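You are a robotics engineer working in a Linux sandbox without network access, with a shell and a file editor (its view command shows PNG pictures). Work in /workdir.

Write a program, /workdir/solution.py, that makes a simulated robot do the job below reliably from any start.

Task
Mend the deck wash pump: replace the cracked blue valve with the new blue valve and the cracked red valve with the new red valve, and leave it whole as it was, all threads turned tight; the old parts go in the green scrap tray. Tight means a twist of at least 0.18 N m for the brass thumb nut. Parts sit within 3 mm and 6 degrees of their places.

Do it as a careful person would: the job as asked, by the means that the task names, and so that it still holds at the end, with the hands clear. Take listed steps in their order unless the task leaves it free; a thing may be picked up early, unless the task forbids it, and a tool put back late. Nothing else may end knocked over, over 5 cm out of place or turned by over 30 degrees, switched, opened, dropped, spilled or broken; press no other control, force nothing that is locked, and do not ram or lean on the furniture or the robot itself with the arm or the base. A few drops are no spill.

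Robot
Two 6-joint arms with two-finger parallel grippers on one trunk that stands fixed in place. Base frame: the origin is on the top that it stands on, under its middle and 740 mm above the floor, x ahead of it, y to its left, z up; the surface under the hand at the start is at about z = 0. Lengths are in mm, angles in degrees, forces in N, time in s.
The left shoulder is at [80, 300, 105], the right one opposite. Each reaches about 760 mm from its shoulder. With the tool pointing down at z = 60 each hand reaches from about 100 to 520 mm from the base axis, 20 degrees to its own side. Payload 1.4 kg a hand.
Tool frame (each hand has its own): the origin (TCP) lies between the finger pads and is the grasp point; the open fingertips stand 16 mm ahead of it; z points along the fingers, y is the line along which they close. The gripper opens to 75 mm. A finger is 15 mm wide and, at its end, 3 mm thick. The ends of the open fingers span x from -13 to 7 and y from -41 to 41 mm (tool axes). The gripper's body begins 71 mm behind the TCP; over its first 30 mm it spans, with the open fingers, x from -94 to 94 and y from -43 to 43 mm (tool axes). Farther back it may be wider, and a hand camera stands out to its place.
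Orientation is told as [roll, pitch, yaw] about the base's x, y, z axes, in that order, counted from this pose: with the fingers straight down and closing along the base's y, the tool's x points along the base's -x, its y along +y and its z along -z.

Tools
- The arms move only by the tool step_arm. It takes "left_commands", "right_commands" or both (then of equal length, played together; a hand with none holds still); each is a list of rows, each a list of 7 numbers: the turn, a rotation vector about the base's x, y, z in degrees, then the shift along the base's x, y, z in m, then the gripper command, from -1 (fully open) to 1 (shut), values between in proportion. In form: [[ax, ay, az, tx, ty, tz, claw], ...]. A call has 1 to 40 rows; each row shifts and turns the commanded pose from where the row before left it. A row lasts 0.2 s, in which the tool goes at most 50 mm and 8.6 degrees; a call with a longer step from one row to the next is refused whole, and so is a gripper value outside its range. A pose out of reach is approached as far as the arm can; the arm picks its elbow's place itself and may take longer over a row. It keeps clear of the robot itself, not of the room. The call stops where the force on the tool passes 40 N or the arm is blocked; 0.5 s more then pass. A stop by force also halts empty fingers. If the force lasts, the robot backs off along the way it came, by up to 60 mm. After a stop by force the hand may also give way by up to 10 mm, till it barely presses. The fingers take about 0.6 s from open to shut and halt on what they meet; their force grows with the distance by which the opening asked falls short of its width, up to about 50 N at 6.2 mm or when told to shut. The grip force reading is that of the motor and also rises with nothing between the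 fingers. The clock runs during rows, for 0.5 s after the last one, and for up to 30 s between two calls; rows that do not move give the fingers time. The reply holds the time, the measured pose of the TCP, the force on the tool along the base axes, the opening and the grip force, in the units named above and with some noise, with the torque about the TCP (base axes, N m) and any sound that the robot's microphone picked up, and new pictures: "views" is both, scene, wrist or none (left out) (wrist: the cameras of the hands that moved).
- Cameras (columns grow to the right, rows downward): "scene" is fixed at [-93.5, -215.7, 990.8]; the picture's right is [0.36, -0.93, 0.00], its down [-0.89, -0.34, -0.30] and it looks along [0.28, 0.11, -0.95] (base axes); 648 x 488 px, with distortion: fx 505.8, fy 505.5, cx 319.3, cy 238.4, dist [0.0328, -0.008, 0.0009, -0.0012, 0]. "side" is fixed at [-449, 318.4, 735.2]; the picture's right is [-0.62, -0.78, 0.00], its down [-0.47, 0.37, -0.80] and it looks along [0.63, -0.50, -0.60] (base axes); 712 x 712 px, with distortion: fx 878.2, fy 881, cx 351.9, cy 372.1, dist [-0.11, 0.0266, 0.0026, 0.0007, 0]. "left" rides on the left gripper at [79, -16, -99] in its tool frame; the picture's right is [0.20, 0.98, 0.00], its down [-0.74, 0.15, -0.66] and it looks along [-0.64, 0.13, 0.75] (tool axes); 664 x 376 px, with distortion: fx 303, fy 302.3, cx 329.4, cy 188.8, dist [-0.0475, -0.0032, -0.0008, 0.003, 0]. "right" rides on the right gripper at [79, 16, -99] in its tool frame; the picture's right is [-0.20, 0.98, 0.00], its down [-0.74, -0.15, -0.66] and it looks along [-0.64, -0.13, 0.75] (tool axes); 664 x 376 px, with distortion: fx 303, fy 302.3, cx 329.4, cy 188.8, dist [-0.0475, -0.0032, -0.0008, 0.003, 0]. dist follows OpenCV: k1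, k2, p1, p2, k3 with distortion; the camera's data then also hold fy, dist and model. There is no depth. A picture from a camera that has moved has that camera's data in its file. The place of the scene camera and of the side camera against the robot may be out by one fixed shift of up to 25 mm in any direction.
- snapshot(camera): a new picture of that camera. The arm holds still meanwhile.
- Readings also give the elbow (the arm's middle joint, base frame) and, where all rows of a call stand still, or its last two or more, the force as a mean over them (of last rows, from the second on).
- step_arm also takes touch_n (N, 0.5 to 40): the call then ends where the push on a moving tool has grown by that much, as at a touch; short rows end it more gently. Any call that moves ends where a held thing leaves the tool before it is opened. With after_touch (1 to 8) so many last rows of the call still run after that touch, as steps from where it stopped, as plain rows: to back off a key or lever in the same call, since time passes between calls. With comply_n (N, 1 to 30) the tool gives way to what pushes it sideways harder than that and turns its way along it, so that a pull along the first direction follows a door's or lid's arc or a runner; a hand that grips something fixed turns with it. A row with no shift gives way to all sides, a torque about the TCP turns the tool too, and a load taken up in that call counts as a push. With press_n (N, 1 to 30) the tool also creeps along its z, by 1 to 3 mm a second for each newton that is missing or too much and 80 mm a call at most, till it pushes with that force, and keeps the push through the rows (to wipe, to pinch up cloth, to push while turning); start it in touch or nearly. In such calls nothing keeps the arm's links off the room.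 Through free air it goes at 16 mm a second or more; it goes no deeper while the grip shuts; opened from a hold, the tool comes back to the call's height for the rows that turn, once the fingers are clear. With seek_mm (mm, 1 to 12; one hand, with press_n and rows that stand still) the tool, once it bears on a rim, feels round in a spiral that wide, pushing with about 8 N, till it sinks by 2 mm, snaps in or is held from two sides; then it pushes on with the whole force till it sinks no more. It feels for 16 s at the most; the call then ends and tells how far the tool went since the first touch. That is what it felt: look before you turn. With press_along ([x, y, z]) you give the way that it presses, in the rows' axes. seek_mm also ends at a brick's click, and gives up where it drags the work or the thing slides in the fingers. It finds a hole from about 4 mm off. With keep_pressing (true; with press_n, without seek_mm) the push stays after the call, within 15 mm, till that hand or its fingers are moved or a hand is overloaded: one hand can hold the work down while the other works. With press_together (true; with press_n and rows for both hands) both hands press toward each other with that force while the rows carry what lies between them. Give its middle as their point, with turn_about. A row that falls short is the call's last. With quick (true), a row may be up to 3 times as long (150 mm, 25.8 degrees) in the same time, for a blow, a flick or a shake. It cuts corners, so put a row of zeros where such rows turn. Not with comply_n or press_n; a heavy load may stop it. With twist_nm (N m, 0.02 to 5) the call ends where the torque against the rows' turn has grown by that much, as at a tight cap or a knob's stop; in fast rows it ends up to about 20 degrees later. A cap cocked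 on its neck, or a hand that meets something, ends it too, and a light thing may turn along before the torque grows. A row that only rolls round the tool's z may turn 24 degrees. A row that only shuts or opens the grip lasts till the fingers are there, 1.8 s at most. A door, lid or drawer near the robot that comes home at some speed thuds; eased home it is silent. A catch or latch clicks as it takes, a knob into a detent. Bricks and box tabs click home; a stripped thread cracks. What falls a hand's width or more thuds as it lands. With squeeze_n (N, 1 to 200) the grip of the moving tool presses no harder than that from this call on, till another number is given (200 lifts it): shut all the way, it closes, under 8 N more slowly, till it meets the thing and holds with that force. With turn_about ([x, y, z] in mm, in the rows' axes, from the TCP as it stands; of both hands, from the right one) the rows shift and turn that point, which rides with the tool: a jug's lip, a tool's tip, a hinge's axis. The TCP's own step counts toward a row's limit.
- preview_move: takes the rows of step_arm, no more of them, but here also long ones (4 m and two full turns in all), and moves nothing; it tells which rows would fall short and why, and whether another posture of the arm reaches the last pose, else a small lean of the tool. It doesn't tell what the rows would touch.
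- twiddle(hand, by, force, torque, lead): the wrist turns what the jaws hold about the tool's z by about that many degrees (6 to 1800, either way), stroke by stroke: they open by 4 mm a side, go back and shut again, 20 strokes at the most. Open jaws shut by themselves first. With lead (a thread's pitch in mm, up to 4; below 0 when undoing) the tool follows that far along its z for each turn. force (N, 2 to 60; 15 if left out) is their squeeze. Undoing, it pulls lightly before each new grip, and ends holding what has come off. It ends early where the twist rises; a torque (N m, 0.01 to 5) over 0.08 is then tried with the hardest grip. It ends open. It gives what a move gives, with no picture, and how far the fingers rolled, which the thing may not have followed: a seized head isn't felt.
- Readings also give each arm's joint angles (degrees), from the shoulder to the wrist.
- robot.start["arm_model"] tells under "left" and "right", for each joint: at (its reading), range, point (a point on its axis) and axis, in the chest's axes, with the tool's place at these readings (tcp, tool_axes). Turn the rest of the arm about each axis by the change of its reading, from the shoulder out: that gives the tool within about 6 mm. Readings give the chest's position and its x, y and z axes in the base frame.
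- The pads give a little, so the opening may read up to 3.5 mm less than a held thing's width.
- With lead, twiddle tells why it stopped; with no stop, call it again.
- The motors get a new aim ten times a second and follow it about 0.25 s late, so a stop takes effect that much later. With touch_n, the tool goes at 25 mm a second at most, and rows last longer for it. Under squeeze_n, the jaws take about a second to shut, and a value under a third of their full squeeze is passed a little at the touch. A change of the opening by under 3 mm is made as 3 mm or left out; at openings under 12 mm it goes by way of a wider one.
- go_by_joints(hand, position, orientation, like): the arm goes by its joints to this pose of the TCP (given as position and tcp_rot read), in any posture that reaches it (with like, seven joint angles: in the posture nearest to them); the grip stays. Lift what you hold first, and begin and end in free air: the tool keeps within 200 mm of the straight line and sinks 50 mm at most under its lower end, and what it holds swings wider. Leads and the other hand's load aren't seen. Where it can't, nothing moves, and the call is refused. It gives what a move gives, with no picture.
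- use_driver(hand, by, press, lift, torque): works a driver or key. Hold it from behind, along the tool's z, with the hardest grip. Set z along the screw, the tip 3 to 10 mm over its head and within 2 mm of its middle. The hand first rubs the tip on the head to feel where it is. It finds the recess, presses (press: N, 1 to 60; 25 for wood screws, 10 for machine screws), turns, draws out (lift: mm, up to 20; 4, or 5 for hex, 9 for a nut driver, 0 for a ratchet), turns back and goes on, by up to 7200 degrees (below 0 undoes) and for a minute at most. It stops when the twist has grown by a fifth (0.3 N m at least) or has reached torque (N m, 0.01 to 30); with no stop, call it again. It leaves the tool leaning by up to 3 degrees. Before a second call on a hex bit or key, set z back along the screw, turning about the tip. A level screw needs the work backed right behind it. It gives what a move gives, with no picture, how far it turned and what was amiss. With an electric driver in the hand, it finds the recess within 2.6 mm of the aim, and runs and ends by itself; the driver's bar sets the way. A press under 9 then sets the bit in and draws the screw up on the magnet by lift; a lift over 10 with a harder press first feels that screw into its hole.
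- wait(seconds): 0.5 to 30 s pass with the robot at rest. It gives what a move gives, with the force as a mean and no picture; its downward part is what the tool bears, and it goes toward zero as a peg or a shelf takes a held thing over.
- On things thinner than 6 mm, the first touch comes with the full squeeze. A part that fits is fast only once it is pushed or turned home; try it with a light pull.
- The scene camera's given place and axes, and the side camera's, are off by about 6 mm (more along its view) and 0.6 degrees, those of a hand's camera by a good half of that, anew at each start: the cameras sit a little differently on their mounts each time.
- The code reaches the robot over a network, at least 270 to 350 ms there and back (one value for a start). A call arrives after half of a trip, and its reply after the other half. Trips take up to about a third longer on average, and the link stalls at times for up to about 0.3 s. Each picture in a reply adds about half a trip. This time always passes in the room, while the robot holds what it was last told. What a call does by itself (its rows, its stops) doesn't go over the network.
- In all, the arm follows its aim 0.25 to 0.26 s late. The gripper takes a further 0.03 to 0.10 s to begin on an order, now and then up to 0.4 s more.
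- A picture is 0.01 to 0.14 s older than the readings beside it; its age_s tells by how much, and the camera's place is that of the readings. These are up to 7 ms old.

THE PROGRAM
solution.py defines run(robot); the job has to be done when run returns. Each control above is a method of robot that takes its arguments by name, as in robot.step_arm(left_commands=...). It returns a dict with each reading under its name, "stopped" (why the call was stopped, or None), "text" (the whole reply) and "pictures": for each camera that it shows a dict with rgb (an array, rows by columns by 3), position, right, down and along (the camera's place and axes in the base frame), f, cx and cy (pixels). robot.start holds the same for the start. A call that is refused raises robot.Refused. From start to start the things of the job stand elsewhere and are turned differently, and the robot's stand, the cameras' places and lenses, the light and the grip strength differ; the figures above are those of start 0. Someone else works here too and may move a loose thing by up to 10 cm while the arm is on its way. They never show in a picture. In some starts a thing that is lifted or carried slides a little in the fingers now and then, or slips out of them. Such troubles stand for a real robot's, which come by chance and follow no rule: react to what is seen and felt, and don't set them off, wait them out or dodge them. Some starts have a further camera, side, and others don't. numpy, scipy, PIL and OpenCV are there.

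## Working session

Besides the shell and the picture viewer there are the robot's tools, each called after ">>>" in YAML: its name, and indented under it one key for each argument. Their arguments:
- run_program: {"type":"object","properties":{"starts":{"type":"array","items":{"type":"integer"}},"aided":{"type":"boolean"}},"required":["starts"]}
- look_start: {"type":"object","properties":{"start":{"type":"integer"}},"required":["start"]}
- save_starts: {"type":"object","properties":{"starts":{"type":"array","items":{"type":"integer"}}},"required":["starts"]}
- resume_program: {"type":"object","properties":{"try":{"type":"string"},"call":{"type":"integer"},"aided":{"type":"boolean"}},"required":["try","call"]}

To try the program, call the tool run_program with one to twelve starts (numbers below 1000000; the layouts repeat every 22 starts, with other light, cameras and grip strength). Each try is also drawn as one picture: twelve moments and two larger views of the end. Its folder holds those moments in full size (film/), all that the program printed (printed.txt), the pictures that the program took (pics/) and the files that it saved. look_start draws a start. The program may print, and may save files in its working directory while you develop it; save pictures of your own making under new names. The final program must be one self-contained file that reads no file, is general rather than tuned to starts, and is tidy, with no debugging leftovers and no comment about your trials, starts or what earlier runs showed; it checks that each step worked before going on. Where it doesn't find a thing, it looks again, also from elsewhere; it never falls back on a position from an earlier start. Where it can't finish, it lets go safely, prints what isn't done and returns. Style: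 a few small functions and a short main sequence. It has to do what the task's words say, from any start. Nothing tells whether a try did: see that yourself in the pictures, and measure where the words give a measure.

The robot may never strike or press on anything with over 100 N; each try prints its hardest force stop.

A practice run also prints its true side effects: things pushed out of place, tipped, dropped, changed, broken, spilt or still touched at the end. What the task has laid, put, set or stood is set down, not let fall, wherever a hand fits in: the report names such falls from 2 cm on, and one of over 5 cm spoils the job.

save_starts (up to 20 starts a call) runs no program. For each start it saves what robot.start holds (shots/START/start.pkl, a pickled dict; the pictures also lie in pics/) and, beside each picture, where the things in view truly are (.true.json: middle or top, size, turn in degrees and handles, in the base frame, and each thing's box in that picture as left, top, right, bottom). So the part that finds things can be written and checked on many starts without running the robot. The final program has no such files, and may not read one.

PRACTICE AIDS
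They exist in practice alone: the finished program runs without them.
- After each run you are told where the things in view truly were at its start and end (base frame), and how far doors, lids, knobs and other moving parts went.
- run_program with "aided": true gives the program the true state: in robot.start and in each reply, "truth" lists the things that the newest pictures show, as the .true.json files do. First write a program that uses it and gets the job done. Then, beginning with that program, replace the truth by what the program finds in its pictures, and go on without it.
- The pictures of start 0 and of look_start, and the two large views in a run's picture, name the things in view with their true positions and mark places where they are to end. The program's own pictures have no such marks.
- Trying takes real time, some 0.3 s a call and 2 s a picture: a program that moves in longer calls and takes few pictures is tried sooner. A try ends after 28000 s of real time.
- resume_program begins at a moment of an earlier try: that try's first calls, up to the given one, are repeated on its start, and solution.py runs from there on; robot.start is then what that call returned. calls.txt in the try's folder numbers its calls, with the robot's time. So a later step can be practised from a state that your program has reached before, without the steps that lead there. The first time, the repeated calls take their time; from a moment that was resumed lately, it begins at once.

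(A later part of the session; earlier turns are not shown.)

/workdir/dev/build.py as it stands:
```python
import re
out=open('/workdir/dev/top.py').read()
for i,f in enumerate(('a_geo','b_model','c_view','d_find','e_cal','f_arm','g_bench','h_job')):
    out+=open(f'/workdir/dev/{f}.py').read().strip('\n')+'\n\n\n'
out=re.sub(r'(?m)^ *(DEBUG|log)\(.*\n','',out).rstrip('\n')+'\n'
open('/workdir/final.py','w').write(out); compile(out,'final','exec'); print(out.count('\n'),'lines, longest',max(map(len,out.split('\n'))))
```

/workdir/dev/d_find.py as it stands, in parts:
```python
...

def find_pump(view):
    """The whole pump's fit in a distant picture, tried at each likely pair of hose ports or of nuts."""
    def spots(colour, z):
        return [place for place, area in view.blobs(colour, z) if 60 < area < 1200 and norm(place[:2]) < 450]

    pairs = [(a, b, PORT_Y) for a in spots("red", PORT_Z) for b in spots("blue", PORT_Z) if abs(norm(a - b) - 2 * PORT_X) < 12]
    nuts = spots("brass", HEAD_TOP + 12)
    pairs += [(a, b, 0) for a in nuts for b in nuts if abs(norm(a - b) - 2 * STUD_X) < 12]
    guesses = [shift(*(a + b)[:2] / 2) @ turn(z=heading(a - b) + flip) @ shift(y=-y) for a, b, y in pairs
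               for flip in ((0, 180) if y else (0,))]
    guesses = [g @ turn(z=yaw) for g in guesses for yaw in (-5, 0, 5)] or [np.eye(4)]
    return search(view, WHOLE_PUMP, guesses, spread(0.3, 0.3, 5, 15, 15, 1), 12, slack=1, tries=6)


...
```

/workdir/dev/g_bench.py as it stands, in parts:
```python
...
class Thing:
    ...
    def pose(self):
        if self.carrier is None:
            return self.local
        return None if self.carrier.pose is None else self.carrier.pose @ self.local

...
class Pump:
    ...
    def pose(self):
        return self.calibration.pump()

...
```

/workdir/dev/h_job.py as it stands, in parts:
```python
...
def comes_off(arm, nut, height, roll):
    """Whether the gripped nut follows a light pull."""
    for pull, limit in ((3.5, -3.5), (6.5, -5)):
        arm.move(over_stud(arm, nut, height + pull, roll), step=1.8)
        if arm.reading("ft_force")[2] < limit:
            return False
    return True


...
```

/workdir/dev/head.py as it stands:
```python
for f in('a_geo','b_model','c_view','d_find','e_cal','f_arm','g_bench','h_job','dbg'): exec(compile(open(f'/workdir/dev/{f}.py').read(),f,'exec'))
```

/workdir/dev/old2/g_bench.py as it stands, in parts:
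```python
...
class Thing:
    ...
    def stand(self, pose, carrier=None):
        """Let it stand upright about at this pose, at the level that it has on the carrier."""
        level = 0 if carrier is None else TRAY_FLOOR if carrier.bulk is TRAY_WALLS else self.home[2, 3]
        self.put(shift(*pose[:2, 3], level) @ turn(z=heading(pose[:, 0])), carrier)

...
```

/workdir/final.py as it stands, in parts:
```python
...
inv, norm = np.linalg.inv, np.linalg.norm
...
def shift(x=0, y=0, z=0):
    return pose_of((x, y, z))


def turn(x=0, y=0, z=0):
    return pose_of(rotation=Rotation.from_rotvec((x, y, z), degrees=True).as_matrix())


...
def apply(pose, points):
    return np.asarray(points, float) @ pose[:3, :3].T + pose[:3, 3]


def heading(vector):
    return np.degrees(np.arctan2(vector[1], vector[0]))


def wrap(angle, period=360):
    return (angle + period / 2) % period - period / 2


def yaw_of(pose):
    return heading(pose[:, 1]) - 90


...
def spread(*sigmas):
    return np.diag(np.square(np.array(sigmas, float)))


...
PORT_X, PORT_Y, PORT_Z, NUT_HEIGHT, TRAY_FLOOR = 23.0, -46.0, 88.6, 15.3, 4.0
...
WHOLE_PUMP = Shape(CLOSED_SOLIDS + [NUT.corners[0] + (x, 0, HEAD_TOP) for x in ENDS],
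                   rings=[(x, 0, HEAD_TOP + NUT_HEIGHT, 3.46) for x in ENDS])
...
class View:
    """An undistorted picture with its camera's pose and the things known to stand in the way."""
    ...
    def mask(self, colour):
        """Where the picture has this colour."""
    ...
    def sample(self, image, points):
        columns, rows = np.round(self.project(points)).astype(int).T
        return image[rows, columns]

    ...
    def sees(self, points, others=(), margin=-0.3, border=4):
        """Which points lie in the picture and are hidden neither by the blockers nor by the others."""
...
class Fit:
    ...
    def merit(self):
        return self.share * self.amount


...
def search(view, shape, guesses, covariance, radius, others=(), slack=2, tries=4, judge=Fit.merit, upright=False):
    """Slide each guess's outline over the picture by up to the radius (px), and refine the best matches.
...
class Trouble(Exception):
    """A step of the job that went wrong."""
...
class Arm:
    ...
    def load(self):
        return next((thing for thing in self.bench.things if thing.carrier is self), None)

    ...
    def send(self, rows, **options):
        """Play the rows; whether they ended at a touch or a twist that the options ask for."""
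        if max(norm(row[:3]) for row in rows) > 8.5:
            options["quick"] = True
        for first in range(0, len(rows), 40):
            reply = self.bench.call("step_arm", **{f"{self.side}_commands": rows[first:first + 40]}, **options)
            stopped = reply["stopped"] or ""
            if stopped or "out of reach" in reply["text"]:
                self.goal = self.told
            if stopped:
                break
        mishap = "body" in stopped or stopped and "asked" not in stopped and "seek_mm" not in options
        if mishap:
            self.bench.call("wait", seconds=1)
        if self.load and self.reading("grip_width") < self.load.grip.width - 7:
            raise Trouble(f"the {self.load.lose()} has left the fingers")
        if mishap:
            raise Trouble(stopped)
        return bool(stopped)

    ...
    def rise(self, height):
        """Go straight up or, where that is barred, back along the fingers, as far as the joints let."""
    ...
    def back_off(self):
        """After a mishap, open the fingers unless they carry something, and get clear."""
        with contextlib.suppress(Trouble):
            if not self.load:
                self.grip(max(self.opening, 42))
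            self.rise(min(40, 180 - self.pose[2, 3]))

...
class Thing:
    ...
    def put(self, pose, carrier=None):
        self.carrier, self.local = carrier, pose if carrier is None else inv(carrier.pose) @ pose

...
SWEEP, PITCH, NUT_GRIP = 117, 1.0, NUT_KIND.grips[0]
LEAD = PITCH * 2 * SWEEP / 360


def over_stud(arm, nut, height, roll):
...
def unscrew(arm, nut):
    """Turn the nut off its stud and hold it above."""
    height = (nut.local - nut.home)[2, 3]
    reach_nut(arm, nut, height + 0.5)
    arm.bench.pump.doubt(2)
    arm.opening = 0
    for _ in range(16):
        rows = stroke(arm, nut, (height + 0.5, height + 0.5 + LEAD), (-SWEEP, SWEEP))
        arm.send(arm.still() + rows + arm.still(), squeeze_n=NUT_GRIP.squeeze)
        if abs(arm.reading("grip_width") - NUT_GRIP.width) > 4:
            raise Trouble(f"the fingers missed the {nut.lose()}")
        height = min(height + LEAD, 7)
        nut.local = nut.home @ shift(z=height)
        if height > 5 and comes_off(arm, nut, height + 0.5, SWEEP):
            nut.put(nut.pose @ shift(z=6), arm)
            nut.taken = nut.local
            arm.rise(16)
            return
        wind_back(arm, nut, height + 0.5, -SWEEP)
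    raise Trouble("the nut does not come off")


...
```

```bash
cd /workdir; python - <<'E'
def sub(p,old,new):
    s=open(p).read(); assert s.count(old)==1,(p,old,s.count(old)); open(p,'w').write(s.replace(old,new))
sub('dev/d_find.py','''    guesses = [shift(*(a + b)[:2] / 2) @ turn(z=heading(a - b) + flip) @ shift(y=-y) for a, b, y in pairs
               for flip in ((0, 180) if y else (0,))]
    guesses = [g @ turn(z=yaw) for g in guesses for yaw in (-5, 0, 5)] or [np.eye(4)]
    return search(view, WHOLE_PUMP, guesses, spread(0.3, 0.3, 5, 15, 15, 1), 12, slack=1, tries=6)
''','''    guesses = [shift(*(a + b)[:2] / 2) @ turn(z=heading(a - b)) @ shift(y=-y) for a, b, y in pairs]
    guesses = [g @ turn(z=yaw) for g in guesses for yaw in (-5, 0, 5)] or [np.eye(4)]
    fit = search(view, WHOLE_PUMP, guesses, spread(0.3, 0.3, 5, 15, 15, 1), 12, slack=1, tries=6)
    fit.pose = max(fit.pose, fit.pose @ turn(z=180), key=lambda pose: ports_shown(view, pose) + 0.3 * pose[0, 1])
    return fit
''')
sub('dev/d_find.py','''def find_pump(view):
    """The whole pump's fit in a distant picture, tried at each likely pair of hose ports or of nuts."""
''','''def ports_shown(view, pose):
    """How much (0 to 2) of the two hose ports' colours shows where it would if the pump had this pose."""
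    shown = 0
    for colour, x in (("blue", -PORT_X), ("red", PORT_X)):
        points = apply(pose, [(x + dx, PORT_Y + dy, PORT_Z) for dx in (-4, 0, 4) for dy in (-6, 0, 6)])
        shown += view.sample(view.mask(colour), points[view.sees(points)]).sum() / len(points)
    return shown


def find_pump(view):
    """The whole pump's fit in a distant picture, tried at each likely pair of hose ports or of nuts.

    Its outline is much the same either way round, so the ports' colours decide; if they are hidden, they face the robot."""
''')
sub('dev/h_job.py','for pull, limit in ((3.5, -3.5), (6.5, -5)):','for pull, limit in ((3.5, -3.5), (6.5, -5), (11, -8)):')
E
cat > dev/t_flip2.py <<'E'
import os,sys,glob,json; os.makedirs('/tmp/off',exist_ok=True); os.chdir('/tmp/off'); exec(open('/workdir/dev/head.py').read())
def pic(p):
    d=json.load(open(p+'.json')); d['rgb']=cv2.imread(p+'.png')[...,::-1].copy(); return d
res=[(n,P,T['deck wash pump'] if 'deck wash pump' in T else None,poses) for n,P,k,poses,T in pickle.load(open('/tmp/leafset.pkl','rb'))]
for r in sorted(glob.glob('/workdir/runs/04[456]_start*')):
    P={c:sorted(glob.glob(r+f'/pics/*_{c}.png')) for c in ('scene','side')}
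    res.append((r.split('/')[-1],[(c,pic(p[1][:-4])) for c,p in P.items() if len(p)>1],None,None))
for n,P,T,old in res[int(sys.argv[1])::2]:
    views=[View(p) for c,p in P]; fits=[find_pump(v) for v in views]; k=int(np.argmax([f.merit() for f in fits])); s=''
    for i,(v,f) in enumerate(zip(views,fits)):
        s+=f" | {'*' if i==k else ' '}{P[i][0]} yaw {wrap(yaw_of(f.pose)):.0f} share {f.share:.2f} ports {ports_shown(v,f.pose):.1f}/{ports_shown(v,f.pose@turn(z=180)):.1f}"
        if old: s+=f" moved {norm((f.pose-old[i])[:2,3]):.0f} oldyaw {wrap(yaw_of(old[i])):.0f}"
    print(n,s,flush=True)
E
ls -la /tmp/leafset.pkl; (python dev/t_flip2.py 0 > /tmp/f0.txt 2>&1 & python dev/t_flip2.py 1 > /tmp/f1.txt 2>&1; wait); cat /tmp/f0.txt /tmp/f1.txt | wc -l; python - <<'E'
import re
rows=open('/tmp/f0.txt').read().splitlines()+open('/tmp/f1.txt').read().splitlines()
right,wrong=[],[]
for r in rows:
    for part in r.split('|')[1:]:
        m=re.search(r'(\*?)(\w+) yaw (-?\d+) share ([\d.]+) ports ([\d.]+)/([\d.]+)(?: moved (\d+) oldyaw (-?\d+))?',part)
        st,c,y,sh,a,b,mv,oy=m.groups()
        if st: right.append(float(a)); wrong.append(float(b))
        if st and (not -120<int(y)<-60 or float(a)<1 or float(b)>0.1 or (mv and int(mv)>3) or (oy and abs(int(oy)-int(y))>5)): print(r)
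print(len(right),'min right',sorted(right)[:8],'max wrong',sorted(wrong)[-5:])
E
grep 180 /tmp/f?.txt
```

```text
-rw-r--r-- 1 agent agent 311525293 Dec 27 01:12 /tmp/leafset.pkl
139
031_start10  | *scene yaw -123 share 0.75 ports 2.0/0.0 moved 0 oldyaw -123 |  side yaw -122 share 0.08 ports 1.0/0.0 moved 0 oldyaw -122
032_start114  |  scene yaw -83 share 0.50 ports 2.0/0.0 moved 0 oldyaw -83 | *side yaw -84 share 0.55 ports 0.7/0.0 moved 0 oldyaw -84
032_start120  | *scene yaw -123 share 0.59 ports 2.0/0.0 moved 0 oldyaw -123 |  side yaw -123 share 0.42 ports 2.0/0.0 moved 0 oldyaw -123
033_start128  |  scene yaw -71 share 0.55 ports 2.0/0.0 moved 0 oldyaw -71 | *side yaw -70 share 0.46 ports 0.1/0.0 moved 0 oldyaw -70
036_start142  | *scene yaw -123 share 0.75 ports 2.0/0.0 moved 0 oldyaw -123 |  side yaw -123 share 0.25 ports 2.0/0.0 moved 0 oldyaw -123
038_start146  |  scene yaw -74 share 0.59 ports 2.0/0.0 moved 0 oldyaw -74 | *side yaw -74 share 0.51 ports 0.7/0.0 moved 0 oldyaw -74
039_start164  |  scene yaw -123 share 0.52 ports 2.0/0.0 moved 0 oldyaw -123 | *side yaw -123 share 0.49 ports 0.7/0.0 moved 0 oldyaw -123
shot_start10  | *scene yaw -123 share 0.76 ports 2.0/0.0 moved 0 oldyaw -123 |  side yaw -123 share 0.28 ports 1.7/0.0 moved 0 oldyaw -123
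shot_start32  |  scene yaw -124 share 0.49 ports 2.0/0.0 moved 0 oldyaw -124 | *side yaw -123 share 0.57 ports 2.0/0.0 moved 0 oldyaw -123
020_start8  |  scene yaw -67 share 0.63 ports 2.0/0.0 moved 0 oldyaw -67 | *side yaw -67 share 0.56 ports 0.7/0.0 moved 0 oldyaw -67
036_start133  |  scene yaw -89 share 0.53 ports 2.0/0.0 moved 0 oldyaw -89 | *side yaw -88 share 0.51 ports 0.7/0.0 moved 0 oldyaw -88
036_start137  |  scene yaw -108 share 0.41 ports 2.0/0.0 moved 0 oldyaw -108 | *side yaw -108 share 0.46 ports 0.7/0.0 moved 0 oldyaw -108
shot_start29  |  scene yaw -96 share 0.64 ports 2.0/0.0 moved 0 oldyaw -96 | *side yaw -96 share 0.51 ports 0.4/0.0 moved 0 oldyaw -96
139 min right [0.1, 0.4, 0.7, 0.7, 0.7, 0.7, 0.7, 0.7] max wrong [0.0, 0.0, 0.0, 0.0, 0.0]
/tmp/f0.txt:020_start18  | *scene yaw -70 share 0.52 ports 2.0/0.0 moved 0 oldyaw -70 |  side yaw -180 share 0.08 ports 0.0/0.0 moved 0 oldyaw 0
/tmp/f0.txt:032_start126  | *scene yaw -72 share 0.68 ports 2.0/0.0 moved 0 oldyaw -72 |  side yaw -180 share 0.09 ports 0.0/0.0 moved 0 oldyaw 0
/tmp/f0.txt:044_start172  | *scene yaw -71 share 0.55 ports 2.0/0.0 |  side yaw -180 share 0.11 ports 0.0/0.0
/tmp/f0.txt:045_start180  | *scene yaw -84 share 0.63 ports 2.0/0.0 |  side yaw -84 share 0.41 ports 2.0/0.0
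/tmp/f0.txt:046_start180  | *scene yaw -84 share 0.64 ports 2.0/0.0 |  side yaw -84 share 0.41 ports 2.0/0.0
```

```bash
cd /workdir; python - <<'E'
import re,glob,numpy as np
free=[];first=[];second=[];stops=[]
for f in sorted(glob.glob('runs/03[0-8]_*/out.txt')):
    L=open(f).read().splitlines(); park=False
    for i,l in enumerate(L):
        if l.startswith('STEP'): park='park thumb' in l
        if 'passed its limit' in l and l.startswith('  #'): stops.append(f.split('/')[1])
        if park and 'squeeze_n\': 25, \'quick' in l and all(re.match(r'  #\d+ step \w \d  t',x) for x in L[i+1:i+4]) and len(L)>i+4:
            F=[float(re.search(r'F\[(.*?)\]',x).group(1).split(',')[2]) for x in L[i+1:i+4]]; free.append(F)
free=np.array(free); print(len(free),'free-nut pulls: min',free.min(0),'1%',np.percentile(free,1,axis=0),'median',np.median(free,0))
import collections; print('force stops',collections.Counter(stops))
E
grep -n "class OutOfReach" -B5 -A4 dev/f_arm.py; grep -n "mishap" dev/*.py | grep -v final_ | grep -v old; grep -n "def persist" -A24 dev/h_job.py
```

```text
120 free-nut pulls: min [-2.3 -4.6 -2.3] 1% [-2.2   -3.777 -2.3  ] median [-1.2 -1.3 -1.3]
force stops Counter()
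2-
3-class Trouble(Exception):
4-    """A step of the job that went wrong."""
5-
6-
7:class OutOfReach(Trouble):
8-    """A step that the other arm may be better placed for."""
9-
10-
11-def pointing_down(position, yaw):
dev/f_arm.py:111:        mishap = "body" in stopped or stopped and "asked" not in stopped and "seek_mm" not in options
dev/f_arm.py:112:        if mishap:
dev/f_arm.py:116:        if mishap:
dev/f_arm.py:160:        """After a mishap, open the fingers unless they carry something, and get clear."""
509:def persist(step, arm, *things):
510-    """Do a step; if it goes wrong, take it up again from where things then stand."""
511-    outward = 0
512-    for attempts_left in range(17, -1, -1):
513-        try:
514-            arm.other.tuck(outward)
515-            return step(arm, *things)
516-        except Trouble as trouble:
517-            log("TROUBLE", trouble)
518-            if not attempts_left:
519-                raise
520-            arm.back_off()
521-            if isinstance(trouble, OutOfReach):
522-                withdraw(arm)
523-                arm, outward = arm.other, 75
524-                for thing in things:
525-                    if thing.carrier is None and thing.pose is not None:
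526-                        thing.lose()
527-
528-
529-def withdraw(arm):
530-    """Stand any load down, on a free place or else right where it is, and draw the hand back."""
531-    with contextlib.suppress(Trouble):
532-        if arm.load:
533-            set_down(arm, free_spots(arm, arm.load))
```

```bash
cd /workdir; python - <<'E'
def sub(p,old,new):
    s=open(p).read(); assert s.count(old)==1,(p,old,s.count(old)); open(p,'w').write(s.replace(old,new))
sub('dev/f_arm.py','''def pointing_down(position, yaw):''','''class Knock(Trouble):
    """A move that the robot stopped because the force grew too great."""


def pointing_down(position, yaw):''')
sub('dev/f_arm.py','''            raise Trouble(stopped)
''','''            raise (Knock if "passed its limit" in stopped else Trouble)(f"a move was {stopped}")
''')
sub('dev/h_job.py','''    """Do a step; if it goes wrong, take it up again from where things then stand."""
    outward = 0
''','''    """Do a step; if it goes wrong, take it up again from where things then stand, but not after a third knock."""
    outward = knocks = 0
''')
sub('dev/h_job.py','''            if not attempts_left:
                raise
            arm.back_off()
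''','''            arm.back_off()
            knocks += isinstance(trouble, Knock)
            if not attempts_left or knocks == 3:
                raise
''')
E
python dev/build.py; diff dev/final_044.py final.py; python dev/t_smoke.py 0 2>&1 | tail -3
python - <<'E'
import cv2,numpy as np,glob
ims=[]
for s in (175,177,178):
    fs=sorted(glob.glob(f'/workdir/runs/045_start{s}/pics/*.png')); side=['left' in f.split('/')[-1] for f in fs]
    runs=[i for i in range(1,len(fs)) if side[i] and not side[i-1]]
    i=runs[-1]; print(s,[fs[k].split('/')[-1] for k in runs],len(fs))
    for f in (fs[i-1],fs[i+4],fs[i+5]):
        im=cv2.resize(cv2.imread(f),(600,340)); cv2.putText(im,f'{s} '+f.split('/')[-1],(5,20),0,0.6,(0,255,255),2); ims.append(im)
cv2.imwrite('/tmp/red.png',np.vstack([np.hstack(ims[i:i+3]) for i in range(0,9,3)]))
E
```

```text
1858 lines, longest 130
429a430,438
> def ports_shown(view, pose):
>     """How much (0 to 2) of the two hose ports' colours shows where it would if the pump had this pose."""
>     shown = 0
>     for colour, x in (("blue", -PORT_X), ("red", PORT_X)):
>         points = apply(pose, [(x + dx, PORT_Y + dy, PORT_Z) for dx in (-4, 0, 4) for dy in (-6, 0, 6)])
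>         shown += view.sample(view.mask(colour), points[view.sees(points)]).sum() / len(points)
>     return shown
> 
> 
431c440,442
<     """The whole pump's fit in a distant picture, tried at each likely pair of hose ports or of nuts."""
---
>     """The whole pump's fit in a distant picture, tried at each likely pair of hose ports or of nuts.
> 
>     Its outline is much the same either way round, so the ports' colours decide; if they are hidden, they face the robot."""
438,439c449
<     guesses = [shift(*(a + b)[:2] / 2) @ turn(z=heading(a - b) + flip) @ shift(y=-y) for a, b, y in pairs
<                for flip in ((0, 180) if y else (0,))]
---
>     guesses = [shift(*(a + b)[:2] / 2) @ turn(z=heading(a - b)) @ shift(y=-y) for a, b, y in pairs]
441c451,453
<     return search(view, WHOLE_PUMP, guesses, spread(0.3, 0.3, 5, 15, 15, 1), 12, slack=1, tries=6)
---
>     fit = search(view, WHOLE_PUMP, guesses, spread(0.3, 0.3, 5, 15, 15, 1), 12, slack=1, tries=6)
>     fit.pose = max(fit.pose, fit.pose @ turn(z=180), key=lambda pose: ports_shown(view, pose) + 0.3 * pose[0, 1])
>     return fit
589a602,605
> class Knock(Trouble):
>     """A move that the robot stopped because the force grew too great."""
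> 
> 
696c712
<             raise Trouble(stopped)
---
>             raise (Knock if "passed its limit" in stopped else Trouble)(f"a move was {stopped}")
1617c1633
<     for pull, limit in ((3.5, -3.5), (6.5, -5)):
---
>     for pull, limit in ((3.5, -3.5), (6.5, -5), (11, -8)):
1784,1785c1800,1801
<     """Do a step; if it goes wrong, take it up again from where things then stand."""
<     outward = 0
---
>     """Do a step; if it goes wrong, take it up again from where things then stand, but not after a third knock."""
>     outward = knocks = 0
1791,1792d1806
<             if not attempts_left:
<                 raise
1793a1808,1810
>             knocks += isinstance(trouble, Knock)
>             if not attempts_left or knocks == 3:
>                 raise
0 [ 319.94 -139.93] [299.94 300.01] [269.97 180.  ] 707.8 48s
175 ['023_left.png', '121_left.png', '399_left.png'] 104
177 ['023_left.png', '132_left.png', '372_left.png'] 99
178 ['023_left.png', '121_left.png', '368_left.png'] 101
```

View /tmp/red.png

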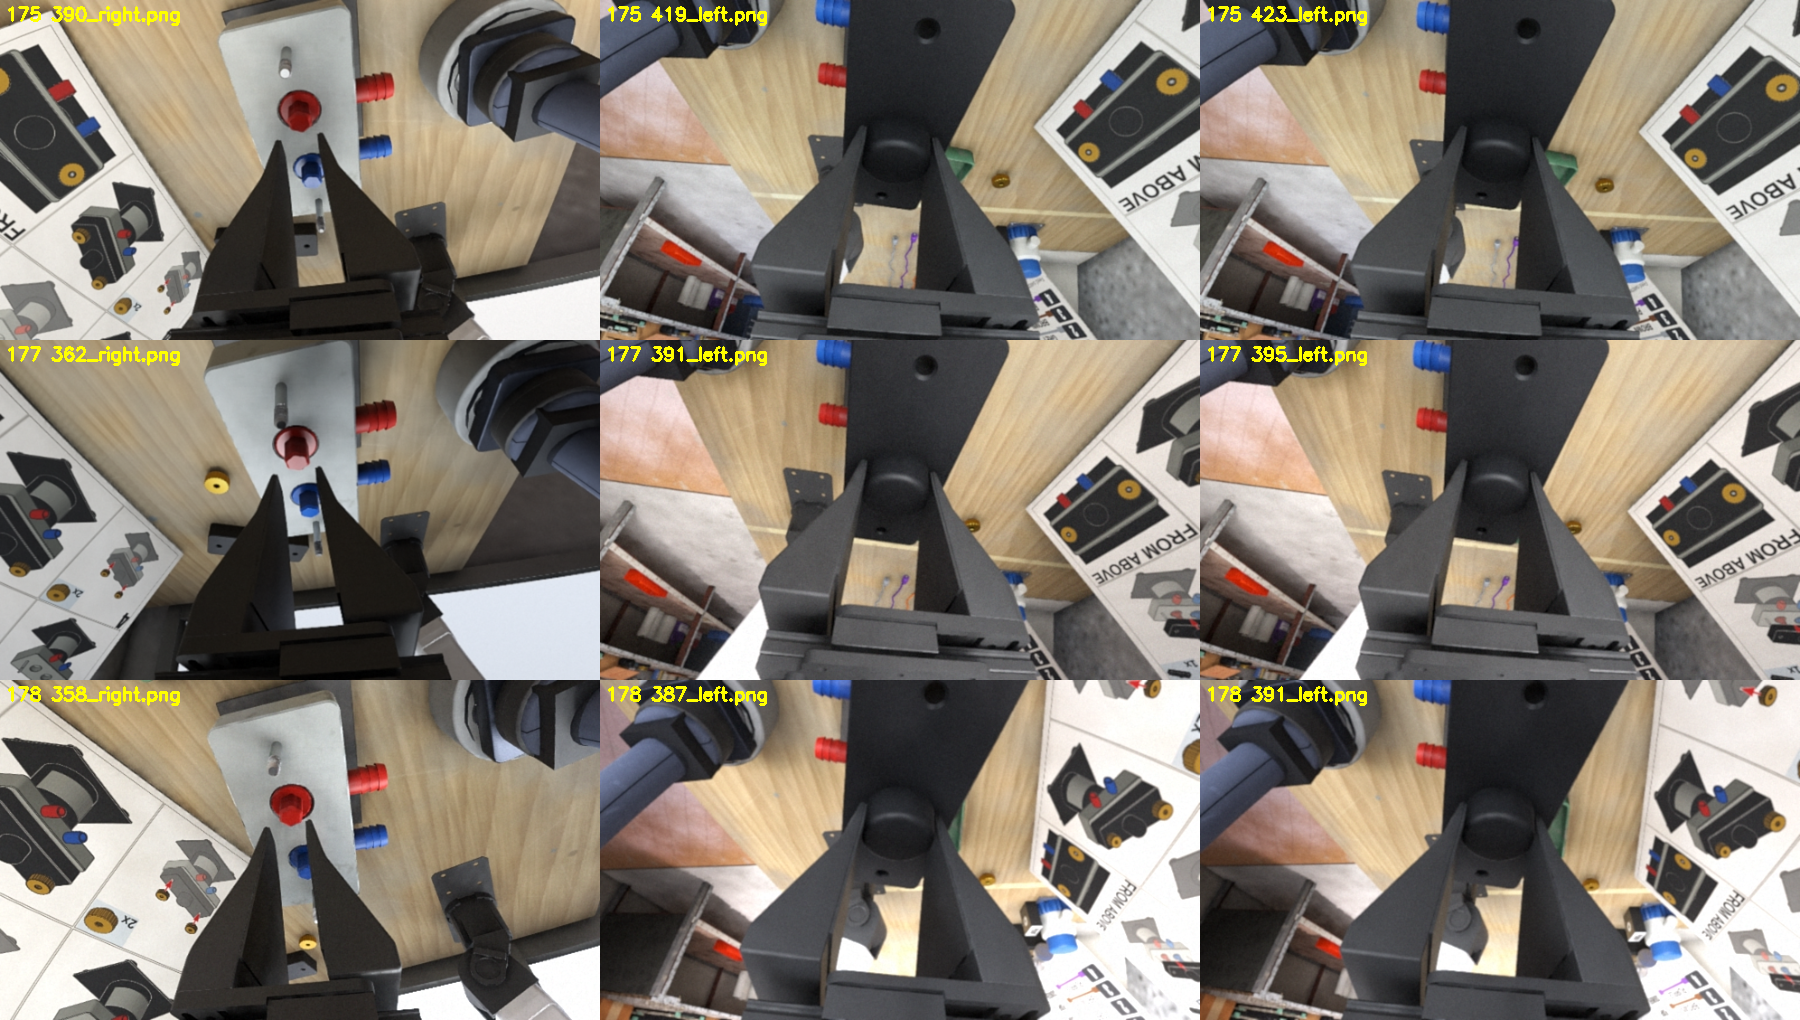

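```bash
cd /workdir; python - <<'E'
def sub(p,old,new):
    s=open(p).read(); assert s.count(old)==1,(p,old,s.count(old)); open(p,'w').write(s.replace(old,new))
sub('dev/h_job.py','LEAD = PITCH * 2 * SWEEP / 360\n','LEAD = PITCH * 2 * SWEEP / 360\nFULL_PULL = 11  # mm, enough to get past the joints\' give and friction\n')
sub('dev/h_job.py','(6.5, -5), (11, -8))','(6.5, -5), (FULL_PULL, -8))')
sub('dev/h_job.py','''nut.put(nut.pose @ shift(z=6), arm)
            nut.taken = nut.local
            arm.rise(16)''','''nut.put(nut.pose @ shift(z=FULL_PULL - 0.5), arm)
            nut.taken = nut.local
            arm.rise(12)''')
E
python dev/build.py; grep -n "FULL_PULL" final.py; cp final.py solution.py; cp final.py dev/final_048.py
```

```text
1859 lines, longest 130
1606:FULL_PULL = 11  # mm, enough to get past the joints' give and friction
1634:    for pull, limit in ((3.5, -3.5), (6.5, -5), (FULL_PULL, -8)):
1670:            nut.put(nut.pose @ shift(z=FULL_PULL - 0.5), arm)
```

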